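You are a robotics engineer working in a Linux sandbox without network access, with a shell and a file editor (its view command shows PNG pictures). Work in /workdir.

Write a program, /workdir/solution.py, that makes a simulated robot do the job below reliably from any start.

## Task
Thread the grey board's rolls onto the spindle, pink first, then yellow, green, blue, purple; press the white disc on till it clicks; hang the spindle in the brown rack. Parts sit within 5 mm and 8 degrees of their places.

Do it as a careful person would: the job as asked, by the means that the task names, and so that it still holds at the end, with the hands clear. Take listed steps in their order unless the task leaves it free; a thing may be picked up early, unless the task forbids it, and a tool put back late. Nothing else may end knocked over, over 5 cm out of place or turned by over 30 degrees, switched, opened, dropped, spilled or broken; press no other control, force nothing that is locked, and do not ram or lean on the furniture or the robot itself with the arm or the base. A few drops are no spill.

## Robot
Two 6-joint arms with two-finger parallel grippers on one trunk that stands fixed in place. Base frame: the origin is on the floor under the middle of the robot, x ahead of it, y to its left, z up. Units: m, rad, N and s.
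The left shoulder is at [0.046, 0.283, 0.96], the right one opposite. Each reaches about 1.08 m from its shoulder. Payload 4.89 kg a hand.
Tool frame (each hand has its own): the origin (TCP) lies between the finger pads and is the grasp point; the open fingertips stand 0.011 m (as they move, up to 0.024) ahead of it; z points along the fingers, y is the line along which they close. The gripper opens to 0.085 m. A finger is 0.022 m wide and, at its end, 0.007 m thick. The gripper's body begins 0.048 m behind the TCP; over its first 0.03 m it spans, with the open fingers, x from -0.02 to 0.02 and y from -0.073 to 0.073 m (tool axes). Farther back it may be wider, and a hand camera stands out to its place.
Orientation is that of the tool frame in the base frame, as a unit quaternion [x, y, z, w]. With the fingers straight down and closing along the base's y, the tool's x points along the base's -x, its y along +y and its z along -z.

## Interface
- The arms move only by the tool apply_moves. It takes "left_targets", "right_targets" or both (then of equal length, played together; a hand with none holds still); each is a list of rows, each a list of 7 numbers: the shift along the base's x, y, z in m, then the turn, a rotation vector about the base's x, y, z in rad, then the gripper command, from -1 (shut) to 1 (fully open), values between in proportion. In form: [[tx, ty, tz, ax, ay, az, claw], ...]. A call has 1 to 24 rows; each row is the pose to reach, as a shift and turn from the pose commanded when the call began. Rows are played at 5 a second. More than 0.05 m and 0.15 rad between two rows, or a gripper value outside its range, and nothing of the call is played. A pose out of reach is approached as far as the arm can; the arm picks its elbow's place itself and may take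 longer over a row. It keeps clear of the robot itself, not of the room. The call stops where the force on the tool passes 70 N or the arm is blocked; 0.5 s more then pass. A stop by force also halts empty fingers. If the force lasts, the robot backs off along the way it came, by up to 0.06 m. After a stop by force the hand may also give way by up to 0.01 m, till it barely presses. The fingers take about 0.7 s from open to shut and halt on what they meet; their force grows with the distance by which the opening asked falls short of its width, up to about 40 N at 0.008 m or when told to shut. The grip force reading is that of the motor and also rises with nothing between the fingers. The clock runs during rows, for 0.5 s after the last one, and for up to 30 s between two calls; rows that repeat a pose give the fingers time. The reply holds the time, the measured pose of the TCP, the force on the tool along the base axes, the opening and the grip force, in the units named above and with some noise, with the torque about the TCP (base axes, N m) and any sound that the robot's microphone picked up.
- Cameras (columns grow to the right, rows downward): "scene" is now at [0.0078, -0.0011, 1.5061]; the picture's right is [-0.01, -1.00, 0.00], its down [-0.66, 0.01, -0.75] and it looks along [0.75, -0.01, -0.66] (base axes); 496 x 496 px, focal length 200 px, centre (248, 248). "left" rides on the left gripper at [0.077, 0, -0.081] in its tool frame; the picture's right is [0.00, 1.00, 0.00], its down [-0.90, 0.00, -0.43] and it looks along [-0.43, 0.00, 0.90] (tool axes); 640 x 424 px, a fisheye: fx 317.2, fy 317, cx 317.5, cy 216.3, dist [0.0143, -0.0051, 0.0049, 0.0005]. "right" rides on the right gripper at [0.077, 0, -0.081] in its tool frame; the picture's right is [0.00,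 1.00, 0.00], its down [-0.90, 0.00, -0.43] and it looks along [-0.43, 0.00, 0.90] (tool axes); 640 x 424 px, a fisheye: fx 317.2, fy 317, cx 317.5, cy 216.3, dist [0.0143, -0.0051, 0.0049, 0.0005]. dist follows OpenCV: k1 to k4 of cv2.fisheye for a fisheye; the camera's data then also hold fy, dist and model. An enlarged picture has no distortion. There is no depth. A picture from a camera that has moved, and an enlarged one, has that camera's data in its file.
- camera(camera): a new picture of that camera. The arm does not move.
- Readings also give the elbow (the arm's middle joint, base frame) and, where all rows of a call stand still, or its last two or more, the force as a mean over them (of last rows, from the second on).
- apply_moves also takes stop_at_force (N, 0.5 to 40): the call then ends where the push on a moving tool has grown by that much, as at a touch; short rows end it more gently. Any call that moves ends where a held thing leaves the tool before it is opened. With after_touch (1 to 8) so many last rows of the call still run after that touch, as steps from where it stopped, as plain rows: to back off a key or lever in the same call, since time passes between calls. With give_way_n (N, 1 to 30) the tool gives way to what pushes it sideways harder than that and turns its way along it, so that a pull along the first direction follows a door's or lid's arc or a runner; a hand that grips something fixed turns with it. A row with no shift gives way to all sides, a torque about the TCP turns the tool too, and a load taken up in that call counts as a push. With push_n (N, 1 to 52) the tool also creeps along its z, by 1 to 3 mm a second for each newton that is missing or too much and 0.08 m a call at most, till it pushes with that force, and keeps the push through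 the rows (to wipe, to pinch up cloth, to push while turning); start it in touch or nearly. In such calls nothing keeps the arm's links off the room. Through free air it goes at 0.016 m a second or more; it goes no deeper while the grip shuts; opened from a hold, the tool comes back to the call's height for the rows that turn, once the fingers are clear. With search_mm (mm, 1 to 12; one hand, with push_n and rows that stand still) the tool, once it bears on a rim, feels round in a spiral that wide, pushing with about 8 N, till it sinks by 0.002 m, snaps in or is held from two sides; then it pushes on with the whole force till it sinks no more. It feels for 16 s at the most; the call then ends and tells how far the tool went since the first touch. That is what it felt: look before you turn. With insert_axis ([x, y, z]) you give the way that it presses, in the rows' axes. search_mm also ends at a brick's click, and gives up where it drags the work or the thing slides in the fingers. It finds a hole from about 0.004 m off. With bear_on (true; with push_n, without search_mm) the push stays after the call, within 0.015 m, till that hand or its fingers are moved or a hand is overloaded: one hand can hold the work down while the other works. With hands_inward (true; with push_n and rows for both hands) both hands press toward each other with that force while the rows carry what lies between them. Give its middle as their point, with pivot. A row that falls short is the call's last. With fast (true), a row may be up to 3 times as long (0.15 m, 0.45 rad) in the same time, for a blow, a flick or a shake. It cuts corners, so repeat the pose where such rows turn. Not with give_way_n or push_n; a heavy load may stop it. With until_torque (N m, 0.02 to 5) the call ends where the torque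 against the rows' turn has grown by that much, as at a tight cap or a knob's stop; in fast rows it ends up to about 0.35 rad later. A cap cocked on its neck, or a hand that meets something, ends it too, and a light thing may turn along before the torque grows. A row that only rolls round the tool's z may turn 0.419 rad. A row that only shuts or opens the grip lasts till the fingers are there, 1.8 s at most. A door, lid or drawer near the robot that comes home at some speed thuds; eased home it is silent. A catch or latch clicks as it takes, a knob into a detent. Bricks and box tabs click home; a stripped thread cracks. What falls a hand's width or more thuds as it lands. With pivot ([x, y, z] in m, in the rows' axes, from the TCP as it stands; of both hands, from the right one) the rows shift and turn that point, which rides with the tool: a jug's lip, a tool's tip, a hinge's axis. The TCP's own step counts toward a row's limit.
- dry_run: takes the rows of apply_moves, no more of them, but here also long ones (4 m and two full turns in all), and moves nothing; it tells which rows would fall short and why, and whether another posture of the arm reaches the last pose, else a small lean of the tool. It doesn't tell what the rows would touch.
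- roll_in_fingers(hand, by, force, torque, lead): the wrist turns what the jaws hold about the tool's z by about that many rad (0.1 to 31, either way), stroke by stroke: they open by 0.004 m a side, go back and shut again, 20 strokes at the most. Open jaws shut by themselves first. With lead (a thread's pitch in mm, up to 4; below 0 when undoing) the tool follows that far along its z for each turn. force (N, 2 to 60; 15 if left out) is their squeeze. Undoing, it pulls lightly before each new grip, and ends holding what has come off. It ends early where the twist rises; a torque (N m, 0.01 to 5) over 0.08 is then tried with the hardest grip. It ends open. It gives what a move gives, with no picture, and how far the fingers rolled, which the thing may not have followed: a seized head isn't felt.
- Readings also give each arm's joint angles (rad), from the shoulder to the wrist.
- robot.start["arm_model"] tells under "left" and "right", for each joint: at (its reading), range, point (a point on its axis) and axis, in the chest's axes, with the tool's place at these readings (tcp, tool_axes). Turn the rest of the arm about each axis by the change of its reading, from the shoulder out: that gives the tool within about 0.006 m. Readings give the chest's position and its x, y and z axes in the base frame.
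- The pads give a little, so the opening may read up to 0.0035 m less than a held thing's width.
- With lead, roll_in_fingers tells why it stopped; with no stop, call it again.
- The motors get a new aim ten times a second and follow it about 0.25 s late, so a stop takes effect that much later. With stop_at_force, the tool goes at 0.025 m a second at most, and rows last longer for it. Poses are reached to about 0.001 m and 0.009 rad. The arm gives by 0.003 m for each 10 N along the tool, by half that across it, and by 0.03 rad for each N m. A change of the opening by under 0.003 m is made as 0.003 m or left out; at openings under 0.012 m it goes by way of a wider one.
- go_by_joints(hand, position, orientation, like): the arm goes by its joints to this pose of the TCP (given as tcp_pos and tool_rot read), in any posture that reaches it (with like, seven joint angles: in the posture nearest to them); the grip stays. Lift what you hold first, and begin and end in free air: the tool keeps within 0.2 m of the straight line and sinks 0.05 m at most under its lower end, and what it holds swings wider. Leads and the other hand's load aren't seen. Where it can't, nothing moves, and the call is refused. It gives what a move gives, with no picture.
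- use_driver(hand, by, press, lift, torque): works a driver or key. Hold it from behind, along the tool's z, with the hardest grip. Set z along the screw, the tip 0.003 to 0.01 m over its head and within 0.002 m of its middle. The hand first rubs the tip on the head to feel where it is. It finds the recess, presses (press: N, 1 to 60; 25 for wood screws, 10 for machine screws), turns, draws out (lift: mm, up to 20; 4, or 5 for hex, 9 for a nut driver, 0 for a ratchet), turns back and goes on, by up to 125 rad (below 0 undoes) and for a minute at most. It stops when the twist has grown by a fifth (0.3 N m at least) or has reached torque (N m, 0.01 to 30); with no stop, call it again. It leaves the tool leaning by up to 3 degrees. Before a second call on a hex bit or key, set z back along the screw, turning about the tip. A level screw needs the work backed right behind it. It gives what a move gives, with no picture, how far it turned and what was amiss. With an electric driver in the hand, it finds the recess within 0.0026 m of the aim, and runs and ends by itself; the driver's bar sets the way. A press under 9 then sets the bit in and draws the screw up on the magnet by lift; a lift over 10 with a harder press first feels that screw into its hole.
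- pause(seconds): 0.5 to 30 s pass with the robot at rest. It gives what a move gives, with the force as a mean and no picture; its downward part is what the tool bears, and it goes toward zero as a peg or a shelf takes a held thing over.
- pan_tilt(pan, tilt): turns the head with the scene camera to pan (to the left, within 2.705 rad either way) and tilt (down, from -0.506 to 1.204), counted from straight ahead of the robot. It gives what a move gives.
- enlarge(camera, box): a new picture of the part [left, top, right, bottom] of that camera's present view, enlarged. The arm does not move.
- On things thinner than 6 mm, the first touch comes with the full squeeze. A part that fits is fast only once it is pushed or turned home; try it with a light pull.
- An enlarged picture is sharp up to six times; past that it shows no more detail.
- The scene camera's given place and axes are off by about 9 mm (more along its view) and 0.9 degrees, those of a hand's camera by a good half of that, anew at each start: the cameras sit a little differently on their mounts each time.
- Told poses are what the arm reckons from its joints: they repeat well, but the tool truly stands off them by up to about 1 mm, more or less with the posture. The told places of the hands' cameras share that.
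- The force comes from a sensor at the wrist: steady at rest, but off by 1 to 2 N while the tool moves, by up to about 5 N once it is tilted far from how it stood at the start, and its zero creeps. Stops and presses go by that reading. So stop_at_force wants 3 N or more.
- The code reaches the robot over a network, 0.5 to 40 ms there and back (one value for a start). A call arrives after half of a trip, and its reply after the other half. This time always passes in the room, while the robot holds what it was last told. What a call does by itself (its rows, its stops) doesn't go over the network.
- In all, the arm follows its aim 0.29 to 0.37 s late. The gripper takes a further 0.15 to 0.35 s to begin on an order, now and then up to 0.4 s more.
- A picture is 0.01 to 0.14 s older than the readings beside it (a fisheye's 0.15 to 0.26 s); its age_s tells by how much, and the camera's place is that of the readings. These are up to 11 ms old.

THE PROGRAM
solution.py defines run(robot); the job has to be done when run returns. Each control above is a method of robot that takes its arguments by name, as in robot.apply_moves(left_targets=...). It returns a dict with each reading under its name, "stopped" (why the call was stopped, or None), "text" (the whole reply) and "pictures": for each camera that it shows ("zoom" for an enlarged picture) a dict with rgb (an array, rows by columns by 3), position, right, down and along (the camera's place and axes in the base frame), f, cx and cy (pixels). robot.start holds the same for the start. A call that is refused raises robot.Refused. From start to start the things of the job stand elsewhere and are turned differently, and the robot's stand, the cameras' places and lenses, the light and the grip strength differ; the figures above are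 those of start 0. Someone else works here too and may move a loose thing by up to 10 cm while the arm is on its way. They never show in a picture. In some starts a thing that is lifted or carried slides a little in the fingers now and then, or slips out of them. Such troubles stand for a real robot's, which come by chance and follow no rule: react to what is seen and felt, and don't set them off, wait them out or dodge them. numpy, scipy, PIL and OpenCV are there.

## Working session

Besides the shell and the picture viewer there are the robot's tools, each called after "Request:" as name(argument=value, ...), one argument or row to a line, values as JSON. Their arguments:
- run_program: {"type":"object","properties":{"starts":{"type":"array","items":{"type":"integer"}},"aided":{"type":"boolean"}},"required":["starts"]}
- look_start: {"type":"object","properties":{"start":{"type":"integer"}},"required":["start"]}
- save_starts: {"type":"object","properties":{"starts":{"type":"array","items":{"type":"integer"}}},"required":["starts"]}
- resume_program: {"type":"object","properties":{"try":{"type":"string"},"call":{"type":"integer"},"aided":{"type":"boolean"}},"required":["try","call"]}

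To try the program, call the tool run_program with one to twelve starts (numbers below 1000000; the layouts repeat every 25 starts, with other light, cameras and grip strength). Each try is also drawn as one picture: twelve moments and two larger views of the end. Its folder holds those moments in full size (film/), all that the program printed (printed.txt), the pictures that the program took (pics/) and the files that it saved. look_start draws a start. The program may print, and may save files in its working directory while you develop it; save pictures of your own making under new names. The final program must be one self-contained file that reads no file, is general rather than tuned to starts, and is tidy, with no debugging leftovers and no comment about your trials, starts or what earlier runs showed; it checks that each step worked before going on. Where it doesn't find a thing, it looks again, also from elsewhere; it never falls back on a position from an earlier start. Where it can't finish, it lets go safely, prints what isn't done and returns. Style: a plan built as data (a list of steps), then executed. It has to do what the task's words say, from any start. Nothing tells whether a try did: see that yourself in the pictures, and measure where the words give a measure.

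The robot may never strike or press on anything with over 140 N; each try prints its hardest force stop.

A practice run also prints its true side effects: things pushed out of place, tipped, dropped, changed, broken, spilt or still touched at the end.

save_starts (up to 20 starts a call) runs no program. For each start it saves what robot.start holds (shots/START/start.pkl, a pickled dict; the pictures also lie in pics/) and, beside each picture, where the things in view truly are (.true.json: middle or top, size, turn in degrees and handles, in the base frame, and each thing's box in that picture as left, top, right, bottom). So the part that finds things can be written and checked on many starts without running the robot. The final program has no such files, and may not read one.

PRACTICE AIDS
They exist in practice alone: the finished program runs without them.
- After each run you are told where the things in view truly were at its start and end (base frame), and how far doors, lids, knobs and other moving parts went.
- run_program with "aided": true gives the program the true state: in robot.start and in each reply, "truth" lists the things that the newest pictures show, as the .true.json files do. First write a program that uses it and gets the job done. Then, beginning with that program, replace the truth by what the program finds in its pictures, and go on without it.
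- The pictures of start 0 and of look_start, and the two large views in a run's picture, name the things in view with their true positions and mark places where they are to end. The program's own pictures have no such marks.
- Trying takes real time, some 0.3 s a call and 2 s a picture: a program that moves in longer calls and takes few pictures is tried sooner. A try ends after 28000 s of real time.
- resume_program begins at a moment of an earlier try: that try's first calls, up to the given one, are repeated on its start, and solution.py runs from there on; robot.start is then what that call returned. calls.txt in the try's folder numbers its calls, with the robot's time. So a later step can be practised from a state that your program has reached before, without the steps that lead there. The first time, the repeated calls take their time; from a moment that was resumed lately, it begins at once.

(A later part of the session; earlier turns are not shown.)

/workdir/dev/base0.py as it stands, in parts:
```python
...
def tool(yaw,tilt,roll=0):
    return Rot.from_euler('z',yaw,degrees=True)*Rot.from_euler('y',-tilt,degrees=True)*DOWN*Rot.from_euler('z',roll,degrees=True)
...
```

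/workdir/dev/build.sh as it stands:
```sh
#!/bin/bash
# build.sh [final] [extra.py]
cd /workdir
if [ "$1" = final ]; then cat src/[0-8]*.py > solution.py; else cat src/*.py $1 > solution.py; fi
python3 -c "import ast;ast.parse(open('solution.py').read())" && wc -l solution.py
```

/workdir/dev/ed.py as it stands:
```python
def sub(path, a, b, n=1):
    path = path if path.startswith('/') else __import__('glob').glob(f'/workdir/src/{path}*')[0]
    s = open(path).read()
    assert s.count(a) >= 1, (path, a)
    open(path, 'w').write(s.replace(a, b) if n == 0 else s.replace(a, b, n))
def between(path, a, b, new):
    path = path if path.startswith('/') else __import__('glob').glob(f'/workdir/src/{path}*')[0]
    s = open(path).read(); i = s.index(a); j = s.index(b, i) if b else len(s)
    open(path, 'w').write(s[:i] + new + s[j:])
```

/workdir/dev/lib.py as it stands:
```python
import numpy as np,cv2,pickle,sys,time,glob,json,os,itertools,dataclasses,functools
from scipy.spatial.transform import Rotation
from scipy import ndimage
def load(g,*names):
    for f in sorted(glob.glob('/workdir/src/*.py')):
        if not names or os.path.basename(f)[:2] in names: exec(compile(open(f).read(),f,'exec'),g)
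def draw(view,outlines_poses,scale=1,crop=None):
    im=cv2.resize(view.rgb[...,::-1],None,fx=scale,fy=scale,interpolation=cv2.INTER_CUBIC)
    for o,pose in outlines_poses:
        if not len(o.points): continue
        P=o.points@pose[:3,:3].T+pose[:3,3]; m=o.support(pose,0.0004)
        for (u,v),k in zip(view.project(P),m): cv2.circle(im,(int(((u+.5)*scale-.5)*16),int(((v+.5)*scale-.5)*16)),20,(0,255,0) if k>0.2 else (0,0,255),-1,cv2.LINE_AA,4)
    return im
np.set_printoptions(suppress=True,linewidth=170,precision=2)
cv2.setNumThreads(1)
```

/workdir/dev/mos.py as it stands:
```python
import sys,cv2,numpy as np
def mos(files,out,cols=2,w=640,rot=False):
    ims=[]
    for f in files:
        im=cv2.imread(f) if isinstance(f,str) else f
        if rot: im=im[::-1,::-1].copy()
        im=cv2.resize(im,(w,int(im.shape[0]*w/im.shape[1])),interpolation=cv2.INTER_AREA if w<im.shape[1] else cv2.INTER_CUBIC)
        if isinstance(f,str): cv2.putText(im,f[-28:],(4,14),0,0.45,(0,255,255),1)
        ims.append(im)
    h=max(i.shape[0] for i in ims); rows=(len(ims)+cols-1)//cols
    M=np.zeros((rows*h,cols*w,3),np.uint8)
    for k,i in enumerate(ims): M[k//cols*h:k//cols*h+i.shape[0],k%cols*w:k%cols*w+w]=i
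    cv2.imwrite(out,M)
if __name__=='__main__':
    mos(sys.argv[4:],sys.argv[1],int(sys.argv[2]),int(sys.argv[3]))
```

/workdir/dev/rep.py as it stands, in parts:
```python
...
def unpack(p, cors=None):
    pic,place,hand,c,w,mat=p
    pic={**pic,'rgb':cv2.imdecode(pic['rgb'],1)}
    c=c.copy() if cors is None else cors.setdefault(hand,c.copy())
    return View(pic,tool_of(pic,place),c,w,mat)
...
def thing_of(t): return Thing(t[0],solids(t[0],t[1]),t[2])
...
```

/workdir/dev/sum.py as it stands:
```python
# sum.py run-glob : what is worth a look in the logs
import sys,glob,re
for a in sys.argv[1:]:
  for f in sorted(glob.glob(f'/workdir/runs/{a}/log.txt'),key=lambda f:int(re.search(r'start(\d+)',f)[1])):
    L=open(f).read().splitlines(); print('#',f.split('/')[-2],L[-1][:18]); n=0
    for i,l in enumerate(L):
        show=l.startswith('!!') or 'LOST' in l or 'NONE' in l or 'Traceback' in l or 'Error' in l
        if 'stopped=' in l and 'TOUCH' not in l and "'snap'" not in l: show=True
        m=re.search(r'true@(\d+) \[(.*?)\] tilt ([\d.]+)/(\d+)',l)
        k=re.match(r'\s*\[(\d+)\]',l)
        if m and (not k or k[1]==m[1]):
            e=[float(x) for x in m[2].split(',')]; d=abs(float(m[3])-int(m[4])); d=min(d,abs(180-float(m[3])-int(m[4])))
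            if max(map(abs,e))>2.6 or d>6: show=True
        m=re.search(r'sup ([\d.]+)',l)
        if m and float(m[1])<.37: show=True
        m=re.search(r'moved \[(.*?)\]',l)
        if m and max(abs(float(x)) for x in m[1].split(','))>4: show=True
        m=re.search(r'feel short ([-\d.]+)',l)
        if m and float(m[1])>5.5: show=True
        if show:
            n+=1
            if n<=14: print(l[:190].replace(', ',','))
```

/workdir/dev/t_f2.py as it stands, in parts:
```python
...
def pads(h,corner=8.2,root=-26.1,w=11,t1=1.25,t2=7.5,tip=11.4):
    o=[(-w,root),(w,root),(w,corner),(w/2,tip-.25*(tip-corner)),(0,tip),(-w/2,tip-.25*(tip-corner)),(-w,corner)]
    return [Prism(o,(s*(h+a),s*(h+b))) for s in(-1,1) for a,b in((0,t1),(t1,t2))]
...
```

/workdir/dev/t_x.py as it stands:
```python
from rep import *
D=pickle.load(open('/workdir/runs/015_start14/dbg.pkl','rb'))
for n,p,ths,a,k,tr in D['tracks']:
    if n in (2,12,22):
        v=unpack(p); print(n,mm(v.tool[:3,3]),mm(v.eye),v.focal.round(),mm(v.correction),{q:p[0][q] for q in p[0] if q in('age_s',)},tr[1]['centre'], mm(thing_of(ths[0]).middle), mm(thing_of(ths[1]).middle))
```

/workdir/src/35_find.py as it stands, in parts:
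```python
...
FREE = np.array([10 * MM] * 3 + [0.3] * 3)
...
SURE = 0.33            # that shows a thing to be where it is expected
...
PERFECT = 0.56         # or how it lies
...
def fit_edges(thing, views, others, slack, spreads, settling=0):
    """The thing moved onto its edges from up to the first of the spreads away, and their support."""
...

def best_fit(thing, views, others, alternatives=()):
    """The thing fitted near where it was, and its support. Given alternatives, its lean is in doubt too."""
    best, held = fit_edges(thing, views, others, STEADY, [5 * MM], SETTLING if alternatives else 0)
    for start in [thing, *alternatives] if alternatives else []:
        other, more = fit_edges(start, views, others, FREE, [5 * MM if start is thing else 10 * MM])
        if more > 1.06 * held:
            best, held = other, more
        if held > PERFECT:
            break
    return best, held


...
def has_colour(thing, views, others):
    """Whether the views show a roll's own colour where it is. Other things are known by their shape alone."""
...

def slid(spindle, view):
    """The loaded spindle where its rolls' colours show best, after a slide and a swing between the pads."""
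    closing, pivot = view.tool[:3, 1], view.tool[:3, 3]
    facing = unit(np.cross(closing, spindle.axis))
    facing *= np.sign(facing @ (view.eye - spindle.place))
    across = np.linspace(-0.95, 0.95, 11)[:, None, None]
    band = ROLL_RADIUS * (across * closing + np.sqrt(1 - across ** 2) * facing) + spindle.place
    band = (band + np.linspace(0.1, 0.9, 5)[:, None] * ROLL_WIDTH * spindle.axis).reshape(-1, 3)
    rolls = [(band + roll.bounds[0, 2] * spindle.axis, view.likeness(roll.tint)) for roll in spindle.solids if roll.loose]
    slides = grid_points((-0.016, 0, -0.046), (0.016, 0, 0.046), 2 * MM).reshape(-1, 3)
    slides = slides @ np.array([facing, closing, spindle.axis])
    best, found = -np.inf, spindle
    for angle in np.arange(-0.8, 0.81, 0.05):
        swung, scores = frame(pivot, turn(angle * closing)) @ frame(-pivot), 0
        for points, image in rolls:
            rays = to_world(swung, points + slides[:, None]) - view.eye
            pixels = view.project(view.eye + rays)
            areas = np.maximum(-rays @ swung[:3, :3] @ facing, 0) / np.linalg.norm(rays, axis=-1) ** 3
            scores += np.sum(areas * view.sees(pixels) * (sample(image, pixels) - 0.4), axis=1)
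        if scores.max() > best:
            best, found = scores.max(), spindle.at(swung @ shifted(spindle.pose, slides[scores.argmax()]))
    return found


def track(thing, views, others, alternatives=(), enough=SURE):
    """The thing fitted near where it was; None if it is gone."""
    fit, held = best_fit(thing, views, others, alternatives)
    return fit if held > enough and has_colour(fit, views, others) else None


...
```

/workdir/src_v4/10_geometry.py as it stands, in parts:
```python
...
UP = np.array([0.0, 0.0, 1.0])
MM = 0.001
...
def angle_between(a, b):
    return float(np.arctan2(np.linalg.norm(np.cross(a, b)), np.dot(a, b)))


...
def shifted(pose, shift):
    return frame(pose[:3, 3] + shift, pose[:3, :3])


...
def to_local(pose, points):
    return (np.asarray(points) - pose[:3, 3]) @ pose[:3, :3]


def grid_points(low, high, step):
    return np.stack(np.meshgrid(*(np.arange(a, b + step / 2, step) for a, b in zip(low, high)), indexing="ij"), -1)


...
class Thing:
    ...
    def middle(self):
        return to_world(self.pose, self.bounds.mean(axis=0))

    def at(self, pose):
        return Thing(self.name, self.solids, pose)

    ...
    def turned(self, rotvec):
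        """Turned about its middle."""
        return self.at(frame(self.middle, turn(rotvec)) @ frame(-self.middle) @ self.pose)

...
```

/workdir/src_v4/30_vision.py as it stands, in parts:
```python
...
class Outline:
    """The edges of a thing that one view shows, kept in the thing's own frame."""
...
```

```bash
cd /workdir; python3 dev/sum.py '034_start*' | cut -c1-170; echo; sed -n 1,62p runs/034_start114/log.txt | grep -v "search\|rack sup\|yellow\|green\|blue\|purple\|disc\|pink" | cut -c1-150
```

```text
# 034_start102 cpu 91 calls 311 [
  [45] feel short 29.6 off [0.2,0.5,29.6] F [0.0,-0.7,1.2]
!! [137-138] SHIFT blue [58.0,-10.0,0.0] yaw 1.0 tilt 0
  [139] track#20 blue sup 0.06 n6 moved [-1.9,6.0,7.3] turned 1.7 true@139 [-59.9,16.2,6.7] tilt 1.7/0 LOST
!! [139] TROUBLE the blue is not where it was
  [168] track#22 blue sup 0.06 n6 moved [11.7,-10.3,11.3] turned 21.4 true@168 [-46.3,-0.1,10.7] tilt 21.4/0 LOST
  [222] apply_moves stopped=stopped in row 10 (right hand): the held thing left the tool; the commanded pose is now the measured one {}
!! [222] TROUBLE the disc slipped out of the fingers
# 034_start103 cpu 43 calls 222 [
  [208] feel short 33.8 off [0.3,-0.5,33.8] F [1.2,0.6,1.5]
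# 034_start105 cpu 38 calls 221 [
# 034_start114 cpu 146 calls 432 
  [68] feel short 31.0 off [0.0,-0.5,31.0] F [1.8,-0.7,1.4]
  [87] track#6 spindle sup 0.33 n8 moved [-0.9,-0.6,1.3] turned 14.3 true@87 [-3.2,-2.7,-0.8] tilt 14.2/8 LOST
!! [87] TROUBLE the spindle does not show in the fingers
  [94] feel short 39.5 off [-0.0,0.8,39.5] F [-0.5,0.3,-0.9]
  [130] track#9 yellow sup 0.48 n6 moved [0.0,-0.2,-2.6] turned 0.5 true@130 [-0.5,0.5,-0.5] tilt 7.8/0 
  [130] track#15 spindle sup 0.47 n6 moved [-1.0,1.9,-10.4] turned 1.2 true@130 [-0.5,-0.3,-0.9] tilt 95.6/95 
  [151] feel short 19.8 off [-0.7,-0.3,19.8] F [1.2,0.7,3.3]
  [157] track#19 spindle sup 0.37 n8 moved [-0.7,0.3,-6.5] turned 2.0 true@157 [-0.5,0.2,-1.8] tilt 2.0/1 
  [160] feel short 15.3 off [0.4,0.3,15.3] F [2.7,-1.5,2.6]
  [166] track#21 spindle sup 0.29 n8 moved [-3.4,-2.5,-3.8] turned 2.1 true@166 [-4.1,-2.7,1.4] tilt 2.5/7 LOST
!! [166] TROUBLE the spindle does not show in the fingers
  [173] feel short 31.3 off [-0.4,0.1,31.3] F [-0.1,0.0,-1.0]
  [209] track#24 spindle sup 0.47 n6 moved [-1.5,1.9,-4.9] turned 0.9 true@209 [-0.3,-0.1,-1.1] tilt 95.1/95 
  [242] apply_moves stopped=stopped in row 13 (right hand): the held thing left the tool; the commanded pose is now the measured one {}
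# 034_start116 cpu 53 calls 239 [
  [44] track#1 socket sup 0.36 n6 moved [0.3,0.3,1.1] turned 0.9  
  [59] feel short 29.6 off [0.2,0.1,29.6] F [-0.1,0.0,0.5]
# 034_start119 cpu 38 calls 219 [
# 034_start120 cpu 54 calls 241 [
  [58] feel short 29.8 off [-0.3,0.4,29.8] F [0.2,0.8,0.7]
  [97] track#10 pink sup 0.67 n2 moved [0.3,0.2,-1.3] turned 0.6 true@97 [-1.0,-0.5,-2.7] tilt 0.3/0 
  [232] track#35 spindle sup 0.42 n4 moved [0.7,-0.6,-4.6] turned 2.5 true@232 [-0.5,0.3,-1.9] tilt 90.2/90 
# 034_start125 cpu 81 calls 277 [
  [47] feel short 33.8 off [0.4,0.3,33.8] F [1.0,0.1,0.9]
!! [145-146] SHIFT blue [53.0,-7.0,0.0] yaw -1.0 tilt 0
!! [149] TROUBLE the fingers did not close on the blue
  [180] track#22 blue sup 0.09 n6 moved [-4.0,10.0,4.1] turned 17.1 true@180 [-56.7,17.3,4.2] tilt 17.1/0 LOST
  [268] track#41 spindle sup 0.54 n4 moved [3.8,-2.1,-6.8] turned 9.0 true@268 [0.1,0.6,-0.7] tilt 92.7/92 

== [0] find the grey board
== [6] find the things
  [51] track#1 socket sup 0.48 n6 moved [-0.0, 0.5, 1.1] turned 1.1  
== [51] stand the spindle in the board's socket
  grasp spindle None
  grasp spindle right lean 132 cost 0.14
  [55] grip right 49.0 -> 49.3 0.0N
  [59] track#2 spindle sup 0.54 n6 moved [-0.8, 0.0, -0.4] turned 0.5 true@59 [-0.5, 0.2, -0.3] tilt 95.2/95 
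  [61] feel short 0.3 off [-0.3, -0.4, 0.1] F [0.7, 0.7, 2.0]
  [62] grip right 19.0 -> 26.4 37.0N
  [64] track#3 spindle sup 0.57 n2 moved [-0.6, -0.4, 0.7] turned 1.1 true@64 [-1.1, -0.3, 0.7] tilt 94.1/95 
  [68] apply_moves stopped=stopped in row 12 (right hand): TOUCH; the c {}
  [68] feel short 31.0 off [0.0, -0.5, 31.0] F [1.8, -0.7, 1.4]
  [69] grip right 35.4 -> 35.3 0.2N
  [71] track#4 spindle sup 0.52 n6 moved [0.7, -0.5, -3.3] turned 1.3 true@71 [-0.7, 1.0, -0.1] tilt 95.7/95 
  grasp spindle right lean -65 cost 0.32
  [72] grip right 49.0 -> 49.3 0.0N
  [76] track#5 spindle sup 0.48 n6 moved [0.0, -0.8, 0.9] turned 0.9 true@76 [-0.6, -0.0, 0.6] tilt 94.8/95 
  [78] feel short 0.2 off [-0.2, 0.5, 0.6] F [-0.1, -0.2, -0.2]
  [79] grip right 19.0 -> 26.4 36.5N
  [87] track#6 spindle sup 0.33 n8 moved [-0.9, -0.6, 1.3] turned 14.3 true@87 [-3.2, -2.7, -0.8] tilt 14.2/8 LOST
!! [87] TROUBLE the spindle does not show in the fingers
  [94] apply_moves stopped=stopped in row 10 (right hand): TOUCH; the c {}
  [94] feel short 39.5 off [-0.0, 0.8, 39.5] F [-0.5, 0.3, -0.9]
  [95] grip right 35.4 -> 35.3 0.0N
  [100] grip right 85.0 -> 85.3 0.1N
  [130] track#14 socket sup 0.39 n6 moved [-0.2, -0.2, -0.1] turned 0.9  
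  [130] track#15 spindle sup 0.47 n6 moved [-1.0, 1.9, -10.4] turned 1.2 true@130 [-0.5, -0.3, -0.9] tilt 95.6/95 
== [130] stand the spindle in the board's socket
  grasp spindle right lean -65 cost 0.20
  [133] grip right 49.0 -> 49.3 0.0N
  [137] track#16 spindle sup 0.51 n6 moved [-0.4, 0.0, 1.6] turned 0.6 true@137 [-0.6, -0.3, 0.8] tilt 94.7/95 
  [139] feel short 0.4 off [-0.6, -0.4, 0.5] F [-0.1, 0.1, -0.3]
  [140] grip right 19.0 -> 26.4 36.7N
  [148] track#17 spindle sup 0.46 n8 moved [-0.3, -1.6, 1.8] turned 0.5 true@148 [-0.8, -0.3, -0.5] tilt 0.8/1 
  [149] track#18 socket sup 0.45 n1 moved [0.5, -0.3, 0.1] turned 0.0  
  [151] apply_moves stopped=stopped in row 3 (right hand): TOUCH; the co {}
  [151] feel short 19.8 off [-0.7, -0.3, 19.8] F [1.2, 0.7, 3.3]
  [157] track#19 spindle sup 0.37 n8 moved [-0.7, 0.3, -6.5] turned 2.0 true@157 [-0.5, 0.2, -1.8] tilt 2.0/1 
  [158] track#20 socket sup 0.51 n1 moved [-0.7, -0.4, 0.0] turned 0.0  
  [160] apply_moves stopped=stopped in row 3 (right hand): TOUCH; the co {}
  [160] feel short 15.3 off [0.4, 0.3, 15.3] F [2.7, -1.5, 2.6]
  [166] track#21 spindle sup 0.29 n8 moved [-3.4, -2.5, -3.8] turned 2.1 true@166 [-4.1, -2.7, 1.4] tilt 2.5/7 LOST
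!! [166] TROUBLE the spindle does not show in the fingers
  [173] apply_moves stopped=stopped in row 12 (right hand): TOUCH; the c {}
  [173] feel short 31.3 off [-0.4, 0.1, 31.3] F [-0.1, 0.0, -1.0]
```

```bash
cd /workdir/runs/034_start114; sed -n 62,90p log.txt | grep -v "search\|rack sup\|yellow\|green\|blue\|purple\|disc\|pink" | cut -c1-150; python3 ../../dev/mos.py /tmp/m.jpg 3 480 dbg_06* dbg_17* dbg_18* dbg_19* dbg_21* dbg_3[0-4]_spindle* 2>&1 | tail -1; ls dbg_[23]*
```

```text
  [173] feel short 31.3 off [-0.4, 0.1, 31.3] F [-0.1, 0.0, -1.0]
  [174] grip right 35.4 -> 36.0 0.0N
  [179] grip right 85.0 -> 85.3 0.1N
  [209] track#23 socket sup 0.39 n6 moved [-0.1, 0.5, 0.6] turned 1.1  
  [209] track#24 spindle sup 0.47 n6 moved [-1.5, 1.9, -4.9] turned 0.9 true@209 [-0.3, -0.1, -1.1] tilt 95.1/95 
== [209] stand the spindle in the board's socket
  grasp spindle right lean -65 cost 0.20
  [212] grip right 49.0 -> 49.3 0.1N
  [216] track#25 spindle sup 0.51 n6 moved [0.6, -0.2, 1.2] turned 0.5 true@216 [0.3, -0.2, 0.5] tilt 94.6/95 
  [218] feel short 0.8 off [-0.2, -0.7, 0.6] F [-0.3, -0.3, -0.4]
  [219] grip right 19.0 -> 26.4 37.1N
  [225] track#26 spindle sup 0.42 n8 moved [-1.1, -0.2, 0.5] turned 0.6 true@225 [-0.8, -0.0, -1.7] tilt 0.9/1 
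  [226] track#27 socket sup 0.50 n1 moved [0.2, -0.7, -0.3] turned 0.0  
  [228] feel short 1.5 off [-0.2, -0.1, 1.5] F [1.9, -1.0, 6.1]
  [229] grip right 35.4 -> 35.3 0.0N
  [231] track#28 spindle sup 0.49 n1 moved [-0.5, 0.1, 0.7] turned 0.0 true@231 [-1.0, -0.1, -0.1] tilt 0.0/0 
  [232] grip right 57.0 -> 57.3 0.1N
  [238] feel short 0.2 off [0.4, -0.9, 0.5] F [0.7, 0.8, 1.4]
  [239] grip right 35.0 -> 43.1 37.3N
AttributeError: 'NoneType' object has no attribute 'shape'
dbg_20_socket.jpg
dbg_21_spindle.jpg
dbg_25_spindle.jpg
dbg_26_spindle.jpg
dbg_27_socket.jpg
dbg_28_spindle.jpg
dbg_29_pink.jpg
dbg_38_pink.jpg
dbg_39_pink.jpg
```

View /tmp/m.jpg

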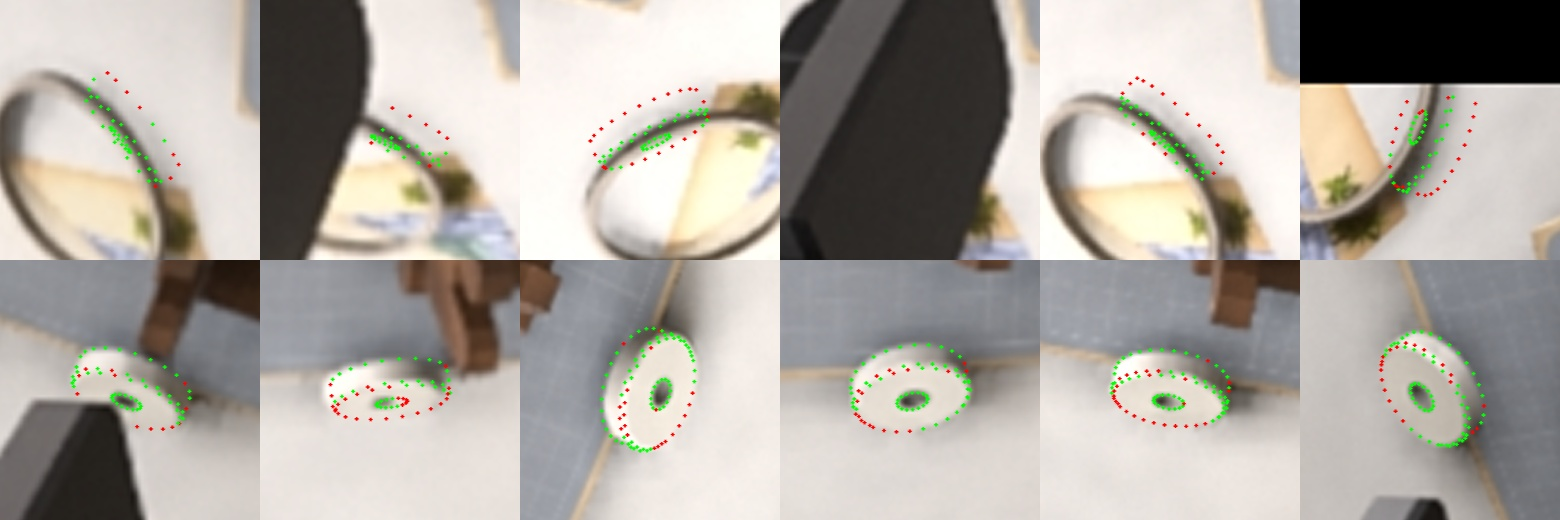

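```bash
cd /workdir/runs/034_start114; python3 ../../dev/mos.py /tmp/m.jpg 3 440 dbg_06* dbg_17* dbg_18* dbg_19* dbg_21* dbg_26*
```

```text
(no output)
```

View /tmp/m.jpg

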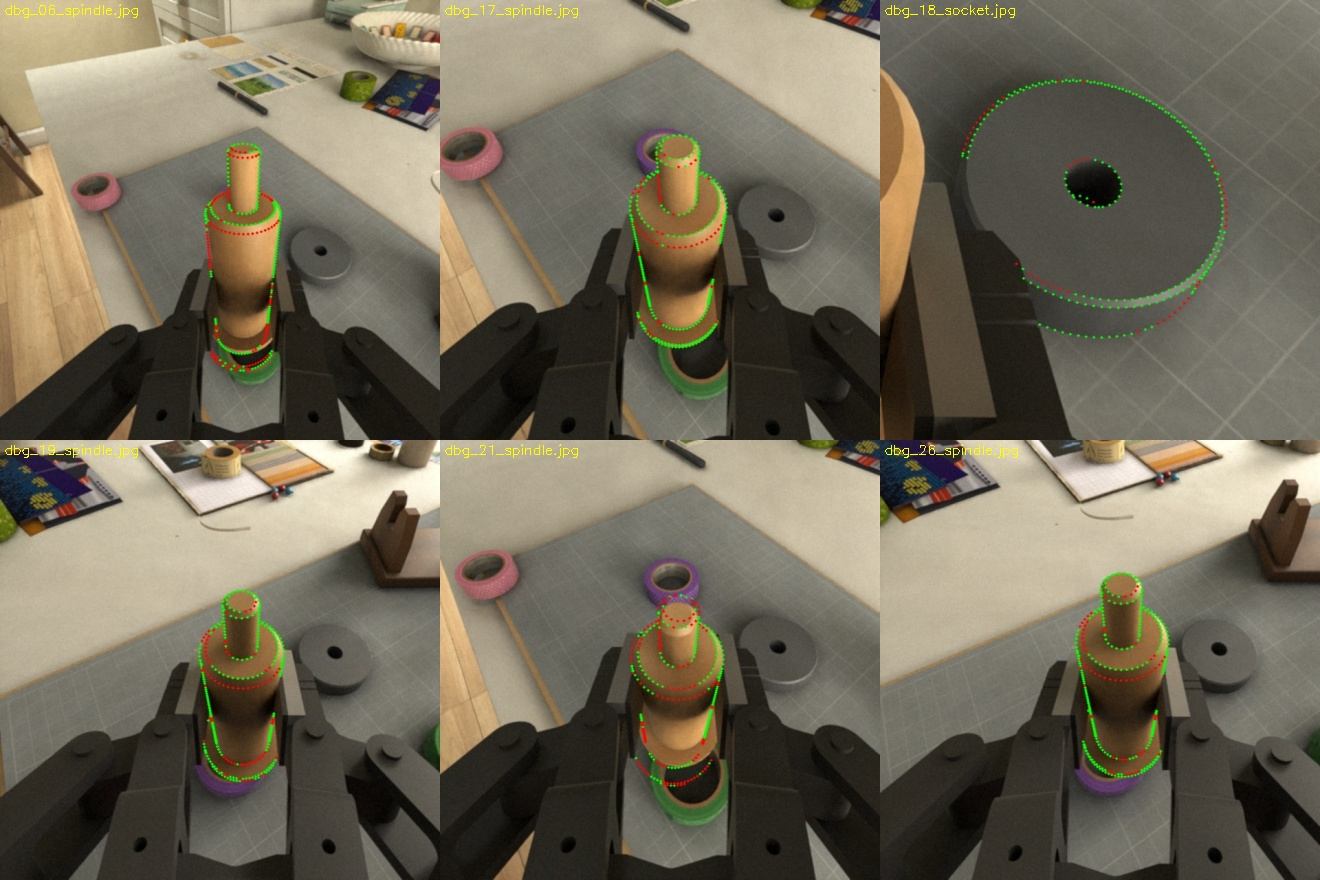

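```bash
cd /workdir/dev; cat > t_load.py <<'E'
from rep import *
import rep
from multiprocessing import Pool
def old(load, view, others):
    closing = view.tool[:3, 1]
    swung = [load.turned(angle * closing) for angle in (-0.25, 0.25, -0.5, 0.5)]
    sunk = [load.at(shifted(load.pose, -depth * UP)) for depth in (0.014, 0.03)]
    return best_fit(load, [view], others, swung + sunk)
def slipped(load, view, others, count=4):
    outline, found = Outline(load, view, others), []
    slides = grid_points((-0.021, 0, -0.021), (0.021, 0, 0.021), 1.5 * MM).reshape(-1, 3) @ view.tool[:3, :3].T
    for angle in np.linspace(-0.5, 0.5, 21):
        swung = load.turned(angle * view.tool[:3, 1])
        votes = outline.votes(swung.pose, slides, 0.8 * MM)
        found.append((votes.max(), swung.at(shifted(swung.pose, slides[votes.argmax()]))))
    return [thing for _, thing in sorted(found, key=lambda pair: -pair[0])[:count]]
def new(load, view, others):
    sunk = [load.at(shifted(load.pose, -depth * UP)) for depth in (0.014, 0.03)]
    return best_fit(load, [view], others, slipped(load,view,others) + sunk)
def new2(load, view, others):
    closing = view.tool[:3, 1]
    swung = [load.turned(angle * closing) for angle in (-.12,.12,-0.25, 0.25, -0.5, 0.5)]
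    sunk = [load.at(shifted(load.pose, -depth * UP)) for depth in (0.014, 0.03)]
    return best_fit(load, [view], others, swung + sunk)
exec(open('t_load_x.py').read()) if os.path.exists('t_load_x.py') else None
F=[globals()[n] for n in sys.argv[2].split(',')]
def one(f):
    D=pickle.load(open(f,'rb')); out=[]; rng=np.random.default_rng(1)
    for n,p,ts,alts,_,tr in D['tracks']:
        if ts[0][0] not in sys.argv[1].split(',') or ts[0][1]!=1 or len(alts)!=6 or not tr: continue
        v=unpack(p); c=np.array(tr[1]['centre']); tilt=tr[1]['tilt']; t0=thing_of(ts[0]); t=thing_of(ts[1]); others=[thing_of(x) for x in ts[2:]]
        if np.linalg.norm(t.middle-c)>.012: continue
        for k in range(3):
            s=t0 if k==0 else t.turned(rng.uniform(-.22,.22)*v.tool[:3,1])
            if k: s=s.at(shifted(s.pose,v.tool[:3,:3]@(rng.uniform(-.007,.007,3)*[1,0,1])))
            row=[]
            for fn in F:
                tt=time.time(); r,h=fn(s,v,others); a=np.degrees(angle_between(r.axis,UP)); a=min(abs(a-tilt),abs(180-a-tilt))
                row.append((h,np.linalg.norm((r.middle-c)[:2])*1000,abs(r.middle-c)[2]*1000,a,time.time()-tt))
            out.append((f.split('/')[-2]+f'#{n}',k,row))
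    return out
if __name__=='__main__':
    fs=[f for a in sys.argv[3:] for f in sorted(glob.glob(f'/workdir/runs/{a}/dbg.pkl'))]
    with Pool(2) as p: R=sum(p.map(one,fs,1),[])
    K=np.array([r[1] for r in R]); A=np.array([r[2] for r in R])
    for i,fn in enumerate(F):
        for name,m in (('as run',K==0),('jolted',K>0)):
            a=A[m,i]; bad=(a[:,0]<SURE)|(a[:,1]>2)|(a[:,2]>3.5)|(a[:,3]>3.5)
            print(fn.__name__,name,len(a),'bad',bad.sum(),'lost',(a[:,0]<SURE).sum(),'good mean',a[~bad].mean(0))
    for r in R:
        if r[1]==0 and any(x[0]<.36 or x[1]>2 or x[2]>3.5 or x[3]>3.5 for x in r[2]): print(r[0],np.array(r[2])[:,:4].round(2).tolist())
E
export OMP_NUM_THREADS=1 OPENBLAS_NUM_THREADS=1; time python3 t_load.py spindle old,new,new2 '02[1-5]*' '03[1-4]*' | cut -c1-170
```

```text
old as run 68 bad 3 lost 2 good mean [0.51 0.72 0.65 0.37 0.49]
old jolted 136 bad 53 lost 35 good mean [0.51 0.72 0.78 0.48 0.47]
new as run 68 bad 1 lost 1 good mean [0.51 0.73 0.65 0.37 0.89]
new jolted 136 bad 0 lost 0 good mean [0.51 0.74 0.71 0.4  0.87]
new2 as run 68 bad 1 lost 1 good mean [0.51 0.72 0.69 0.37 0.54]
new2 jolted 136 bad 4 lost 4 good mean [0.52 0.72 0.71 0.41 0.55]
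024_start19#12 [[0.38, 3.17, 5.68, 2.61], [0.56, 1.07, 0.2, 0.01], [0.46, 0.86, 3.41, 0.61]]
034_start114#6 [[0.33, 4.19, 0.77, 6.18], [0.5, 0.56, 1.05, 0.52], [0.5, 0.55, 1.07, 0.52]]
034_start114#21 [[0.27, 2.78, 4.33, 6.29], [0.27, 2.78, 4.33, 6.29], [0.27, 2.78, 4.33, 6.29]]
real	3m22.334s
user	6m7.494s
sys	0m13.965s
```

```bash
cd /workdir/dev; export OMP_NUM_THREADS=1 OPENBLAS_NUM_THREADS=1; cat > /tmp/t.py <<'E'
import sys; sys.argv=['x','spindle','old']
from t_load import *
D=pickle.load(open('/workdir/runs/034_start114/dbg.pkl','rb'))
n,p,ts,alts,_,tr=[t for t in D['tracks'] if t[0]==21][0]
v=unpack(p); c=np.array(tr[1]['centre']); t0=thing_of(ts[0]); others=[thing_of(x) for x in ts[2:]]
print(tr[1]['tilt'], mm(to_local(v.tool,c[None])-to_local(v.tool,t0.middle[None])))
ims=[]
for s in slipped(t0,v,others,21)[:8]:
    r,h=fit_edges(s,[v],others,FREE,[10*MM]); r2,h2=fit_edges(s,[v],others,FREE,[2*MM])
    print(mm(s.middle-c),round(np.degrees(angle_between(s.axis,UP)),1),'->',round(h,2),mm(r.middle-c),'|',round(h2,2),mm(r2.middle-c),round(np.degrees(angle_between(r2.axis,UP)),1))
E
PYTHONPATH=. python3 /tmp/t.py; time python3 t_load.py pink,green,disc old,new '023*' '03[2-4]*' | cut -c1-170
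```

```text
old as run 71 bad 0 lost 0 good mean [0.63 0.73 0.78 0.35 0.27]
old jolted 142 bad 11 lost 0 good mean [0.63 0.75 0.81 0.47 0.22]
new as run 71 bad 0 lost 0 good mean [0.63 0.73 0.78 0.35 0.66]
new jolted 142 bad 17 lost 0 good mean [0.64 0.74 0.83 0.42 0.65]Traceback (most recent call last):
  File "/tmp/t.py", line 2, in <module>
    from t_load import *
  File "/workdir/dev/t_load.py", line 1, in <module>
    from rep import *
  File "/workdir/dev/rep.py", line 1, in <module>
    from lib import *
  File "/workdir/dev/lib.py", line 1, in <module>
    import numpy as np,cv2,pickle,sys,time,glob,json,os,itertools,dataclasses,functools
ModuleNotFoundError: No module named 'cv2'

real	1m38.989s
user	3m5.654s
sys	0m5.943s
```

```bash
cd /workdir/dev; export OMP_NUM_THREADS=1 OPENBLAS_NUM_THREADS=1; cp /tmp/t.py t_x.py; python3 t_x.py
```

```text
7 [[-4.6, 0.5, 2.4]]
[-0.3, 0.3, -1.5] 6.0 -> 0.2 [-7.2, -6.3, 9.5] | 0.37 [-0.8, -0.1, -0.6] 6.5
[-3.1, -3.5, 6.9] 8.9 -> 0.27 [-2.4, -2.2, 4.4] | 0.3 [-1.6, -1.1, 1.8] 7.2
[-8.0, -9.9, 6.9] 0.4 -> 0.23 [-7.4, -10.0, 6.6] | 0.22 [-7.8, -10.0, 6.4] 0.5
[5.3, 7.9, -2.1] 20.4 -> 0.2 [4.9, 7.4, 4.3] | 0.24 [4.2, 6.8, 1.9] 21.6
[-6.3, -7.7, 5.8] 2.6 -> 0.22 [-5.7, -7.4, 3.8] | 0.22 [-6.3, -7.7, 4.7] 3.5
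[-6.6, -8.2, 4.4] 5.4 -> 0.24 [-4.4, -6.0, 0.2] | 0.24 [-6.4, -7.6, 3.7] 4.5
[4.3, 6.6, 1.8] 23.2 -> 0.2 [3.6, 5.8, 4.5] | 0.2 [2.5, 4.5, 4.7] 23.8
[2.0, 3.4, -8.0] 3.2 -> 0.26 [-4.9, -3.2, 0.8] | 0.28 [0.2, 1.1, -3.6] 5.5
```

```bash
cd /workdir/dev; export OMP_NUM_THREADS=1 OPENBLAS_NUM_THREADS=1; cat > t_load_x.py <<'E'
def slipped2(load, view, others):
    outline, found = Outline(load, view, others), []
    slides = grid_points((-0.021, 0, -0.021), (0.021, 0, 0.021), 1.5 * MM).reshape(-1, 3) @ view.tool[:3, :3].T
    for angle in np.linspace(-0.5, 0.5, 21):
        swung = load.turned(angle * view.tool[:3, 1])
        votes = outline.votes(swung.pose, slides, 0.8 * MM)
        found.append((votes.max(), swung.at(shifted(swung.pose, slides[votes.argmax()]))))
    likeliest = [thing for _, thing in sorted(found, key=lambda pair: -pair[0])[:4]]
    return [fit_edges(thing, [view], others, FREE, [2 * MM]) for thing in likeliest]
def new3(load, view, others):
    sunk = [load.at(shifted(load.pose, -depth * UP)) for depth in (0.014, 0.03)]
    best, held = best_fit(load, [view], others, sunk)
    if held < PERFECT:
        other, more = max(slipped2(load, view, others), key=lambda fit: fit[1])
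        if more > 1.06 * held: return other, more
    return best, held
def new4(load, view, others):
    sunk = [load.at(shifted(load.pose, -depth * UP)) for depth in (0.014, 0.03)]
    best, held = best_fit(load, [view], others, sunk)
    other, more = max(slipped2(load, view, others), key=lambda fit: fit[1])
    return (other, more) if more > 1.06 * held else (best, held)
E
time python3 t_load.py spindle new3,new4 '02[1-5]*' '03[1-4]*' | cut -c1-170; python3 t_load.py pink,green,disc new3,new4 '023*' '03[2-4]*' | cut -c1-170
```

```text
new3 as run 68 bad 0 lost 0 good mean [0.51 0.73 0.64 0.37 0.83]
new3 jolted 136 bad 0 lost 0 good mean [0.51 0.73 0.71 0.39 0.8 ]
new4 as run 68 bad 0 lost 0 good mean [0.51 0.73 0.64 0.37 0.9 ]
new4 jolted 136 bad 0 lost 0 good mean [0.51 0.73 0.71 0.39 0.88]
new3 as run 71 bad 0 lost 0 good mean [0.63 0.73 0.78 0.35 0.38]
new3 jolted 142 bad 15 lost 0 good mean [0.64 0.75 0.83 0.44 0.31]
new4 as run 71 bad 0 lost 0 good mean [0.63 0.73 0.78 0.35 0.79]
new4 jolted 142 bad 15 lost 0 good mean [0.64 0.75 0.83 0.44 0.81]
real	2m58.226s
user	5m30.047s
sys	0m15.437s
```

```bash
cd /workdir/dev; export OMP_NUM_THREADS=1 OPENBLAS_NUM_THREADS=1; cat > e.py <<'E'
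from ed import *
sub('35','''def best_fit(thing, views, others, alternatives=()):''','''def best_fit(thing, views, others, alternatives=(), spread=10 * MM):''')
sub('35','''[5 * MM if start is thing else 10 * MM]''','''[5 * MM if start is thing else spread]''')
between('35','def track(thing',None,'''def slipped(load, view, others):
    """The poses that a load's edges fit best, after a slide and a swing between the pads."""
    outline, found = Outline(load, view, others), []
    slides = grid_points((-0.027, 0, -0.027), (0.027, 0, 0.027), 1.5 * MM).reshape(-1, 3) @ view.tool[:3, :3].T
    for angle in np.linspace(-0.5, 0.5, 21):
        swung = load.turned(angle * view.tool[:3, 1])
        votes = outline.votes(swung.pose, slides, 0.8 * MM)
        found.append((votes.max(), swung.at(shifted(swung.pose, slides[votes.argmax()]))))
    return [thing for _, thing in sorted(found, key=lambda pair: -pair[0])[:5]]


def track(thing, views, others, alternatives=(), enough=SURE, spread=10 * MM):
    """The thing fitted near where it was; None if it is gone."""
    fit, held = best_fit(thing, views, others, alternatives, spread)
    return fit if held > enough and has_colour(fit, views, others) else None


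def track_load(load, view, others):
    """A thing in the fingers, which may have moved between the pads; None if it does not show."""
    if len(load.solids) == 1:
        return track(load, [view], others, slipped(load, view, others), spread=2 * MM)
    load = slipped_by_colours(load, view)
    return track(load, [view], others, [load.turned(angle * view.tool[:3, 1]) for angle in (-0.12, 0.12)])


''')
sub('35','def slid(spindle, view):','def slipped_by_colours(spindle, view):')
E
python3 e.py; sed -i 's/^def slipped(/def slipped0(/; s/others, slipped(load,view,others) + sunk/others, slipped0(load,view,others) + sunk/' t_load.py
sed -i 's/if k: s=s.at(shifted(s.pose,v.tool\[:3,:3\]@(rng.uniform(-.007,.007,3)\*\[1,0,1\])))/if k: s=s.at(shifted(s.pose,v.tool[:3,:3]@(rng.uniform(-.007,.007,3)*[1,0,1])+(k==2)*rng.uniform(0,.018)*UP))/' t_load.py
cat >> t_load_x.py <<'E'
def new5(load, view, others):
    return best_fit(load, [view], others, slipped(load, view, others), 2*MM)
E
time python3 t_load.py spindle old,new5 '02[1-5]*' '03[1-4]*' | cut -c1-170; python3 t_load.py pink,green,disc old,new5 '023*' '03[2-4]*' | cut -c1-170
```

```text
old as run 68 bad 3 lost 2 good mean [0.51 0.72 0.65 0.37 0.46]
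old jolted 136 bad 22 lost 18 good mean [0.51 0.75 0.72 0.45 0.44]
new5 as run 68 bad 0 lost 0 good mean [0.51 0.73 0.64 0.37 1.08]
new5 jolted 136 bad 1 lost 1 good mean [0.51 0.74 0.68 0.4  1.08]
024_start19#12 [[0.38, 3.17, 5.68, 2.61], [0.56, 1.06, 0.21, 0.01]]
034_start114#6 [[0.33, 4.19, 0.77, 6.18], [0.5, 0.56, 1.05, 0.52]]
034_start114#21 [[0.27, 2.78, 4.33, 6.29], [0.37, 0.77, 0.58, 0.46]]
old as run 71 bad 0 lost 0 good mean [0.63 0.73 0.78 0.35 0.26]
old jolted 142 bad 10 lost 0 good mean [0.63 0.76 0.78 0.46 0.22]
new5 as run 71 bad 0 lost 0 good mean [0.63 0.73 0.78 0.35 0.91]
new5 jolted 142 bad 18 lost 0 good mean [0.64 0.74 0.81 0.45 0.92]
real	2m41.985s
user	4m55.553s
sys	0m16.233s
```

```bash
cd /workdir/dev; export OMP_NUM_THREADS=1 OPENBLAS_NUM_THREADS=1; sed -i 's/if r\[1\]==0 and any/if (r[1]==0 or os.environ.get("ALL")) and any/; s/rng=np.random.default_rng(1)/rng=np.random.default_rng(sum(map(ord,f)))/' t_load.py; ALL=1 python3 t_load.py pink,green,disc old,new5 '023*' '03[2-4]*' | cut -c1-120
```

```text
old as run 71 bad 0 lost 0 good mean [0.63 0.73 0.78 0.35 0.27]
old jolted 142 bad 17 lost 0 good mean [0.63 0.76 0.81 0.51 0.23]
new5 as run 71 bad 0 lost 0 good mean [0.63 0.73 0.78 0.35 0.93]
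new5 jolted 142 bad 25 lost 0 good mean [0.64 0.75 0.83 0.49 0.96]
023_start17#26 [[0.42, 1.28, 0.31, 5.68], [0.5, 1.52, 0.9, 0.21]]
023_start18#39 [[0.54, 0.71, 0.43, 0.89], [0.49, 0.87, 1.02, 8.2]]
023_start22#6 [[0.58, 1.12, 0.68, 10.65], [0.58, 1.12, 0.68, 10.65]]
023_start22#26 [[0.56, 0.9, 0.08, 0.81], [0.46, 0.7, 0.9, 9.1]]
023_start23#26 [[0.5, 0.56, 0.63, 7.78], [0.5, 0.56, 0.63, 7.78]]
032_start30#15 [[0.59, 0.87, 0.62, 5.47], [0.67, 0.35, 0.22, 0.39]]
032_start30#71 [[0.53, 1.46, 0.4, 0.45], [0.46, 1.54, 1.23, 10.23]]
032_start35#26 [[0.53, 0.56, 1.01, 0.25], [0.45, 0.19, 1.33, 9.52]]
032_start35#34 [[0.5, 0.36, 1.43, 3.89], [0.5, 0.36, 1.43, 3.89]]
032_start35#43 [[0.46, 0.3, 0.84, 9.88], [0.46, 0.3, 0.84, 9.88]]
032_start44#6 [[0.56, 2.09, 2.23, 7.35], [0.56, 2.09, 2.23, 7.35]]
032_start44#26 [[0.43, 1.3, 0.97, 12.04], [0.43, 1.3, 0.97, 12.04]]
032_start44#34 [[0.49, 0.16, 1.09, 7.99], [0.49, 0.16, 1.09, 7.99]]
032_start44#43 [[0.42, 0.3, 2.69, 12.39], [0.45, 0.22, 2.37, 11.36]]
032_start47#26 [[0.45, 0.1, 1.59, 11.22], [0.45, 0.1, 1.59, 11.22]]
032_start47#26 [[0.47, 0.07, 1.4, 5.45], [0.47, 0.07, 1.4, 5.45]]
032_start47#34 [[0.53, 0.53, 0.54, 0.52], [0.47, 0.12, 0.59, 7.02]]
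032_start47#43 [[0.46, 0.4, 0.8, 11.65], [0.46, 0.4, 0.8, 11.65]]
033_start47#68 [[0.54, 1.01, 0.62, 0.48], [0.46, 0.42, 0.4, 7.32]]
033_start72#14 [[0.6, 1.22, 2.19, 6.48], [0.72, 0.95, 0.93, 0.12]]
033_start72#34 [[0.43, 0.46, 1.21, 9.4], [0.43, 0.46, 1.21, 9.4]]
033_start72#34 [[0.55, 0.63, 0.26, 1.07], [0.43, 0.6, 1.58, 10.4]]
034_start103#26 [[0.51, 0.9, 0.14, 0.02], [0.42, 0.81, 1.14, 12.91]]
034_start103#26 [[0.51, 0.94, 0.24, 0.1], [0.42, 0.8, 1.09, 12.96]]
034_start105#26 [[0.54, 1.1, 0.97, 0.07], [0.46, 0.51, 0.67, 6.69]]
034_start116#30 [[0.44, 0.73, 2.42, 3.89], [0.44, 0.73, 2.42, 3.89]]
034_start116#30 [[0.51, 0.43, 1.15, 1.04], [0.39, 0.44, 2.76, 11.29]]
034_start120#30 [[0.52, 0.55, 0.75, 0.41], [0.44, 0.43, 1.65, 10.51]]
034_start125#17 [[0.58, 1.37, 3.02, 6.92], [0.7, 0.54, 1.29, 0.19]]
```

```bash
cd /workdir/dev; export OMP_NUM_THREADS=1 OPENBLAS_NUM_THREADS=1; cat > e.py <<'E'
from ed import *
sub('35','''    return [thing for _, thing in sorted(found, key=lambda pair: -pair[0])[:5]]''','''    return [thing for _, thing in sorted(found, key=lambda pair: -pair[0])]''')
sub('35','''"""The poses that a load's edges fit best, after a slide and a swing between the pads."""''','''"""For each swing of a load between the pads, the slide that its edges fit best; the likeliest first."""''')
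E
python3 e.py; ALL=1 python3 t_load.py pink,green,disc new5 '023*' '03[2-4]*' | cut -c1-120;  python3 t_load.py spindle new5 '02[1-5]*' '03[1-4]*' | cut -c1-170
```

```text
new5 as run 71 bad 0 lost 0 good mean [0.63 0.73 0.78 0.35 1.22]
new5 jolted 142 bad 4 lost 0 good mean [0.62 0.74 0.79 0.48 1.26]
023_start22#6 [[0.58, 1.12, 0.68, 10.65]]
023_start23#26 [[0.5, 0.56, 0.63, 7.78]]
032_start44#6 [[0.56, 2.09, 2.23, 7.35]]
032_start44#34 [[0.49, 0.16, 1.09, 7.99]]
new5 as run 68 bad 0 lost 0 good mean [0.51 0.73 0.64 0.37 1.79]
new5 jolted 136 bad 0 lost 0 good mean [0.51 0.73 0.67 0.39 1.72]
```

```bash
cd /workdir; sed -i 's/^_P, _SALT = .*/_P, _SALT = .45, 2/' dev/inject.py; rm -rf src_v5; cp -r src src_v5; dev/build.sh dev/inject.py
```

```text
1829 solution.py
```

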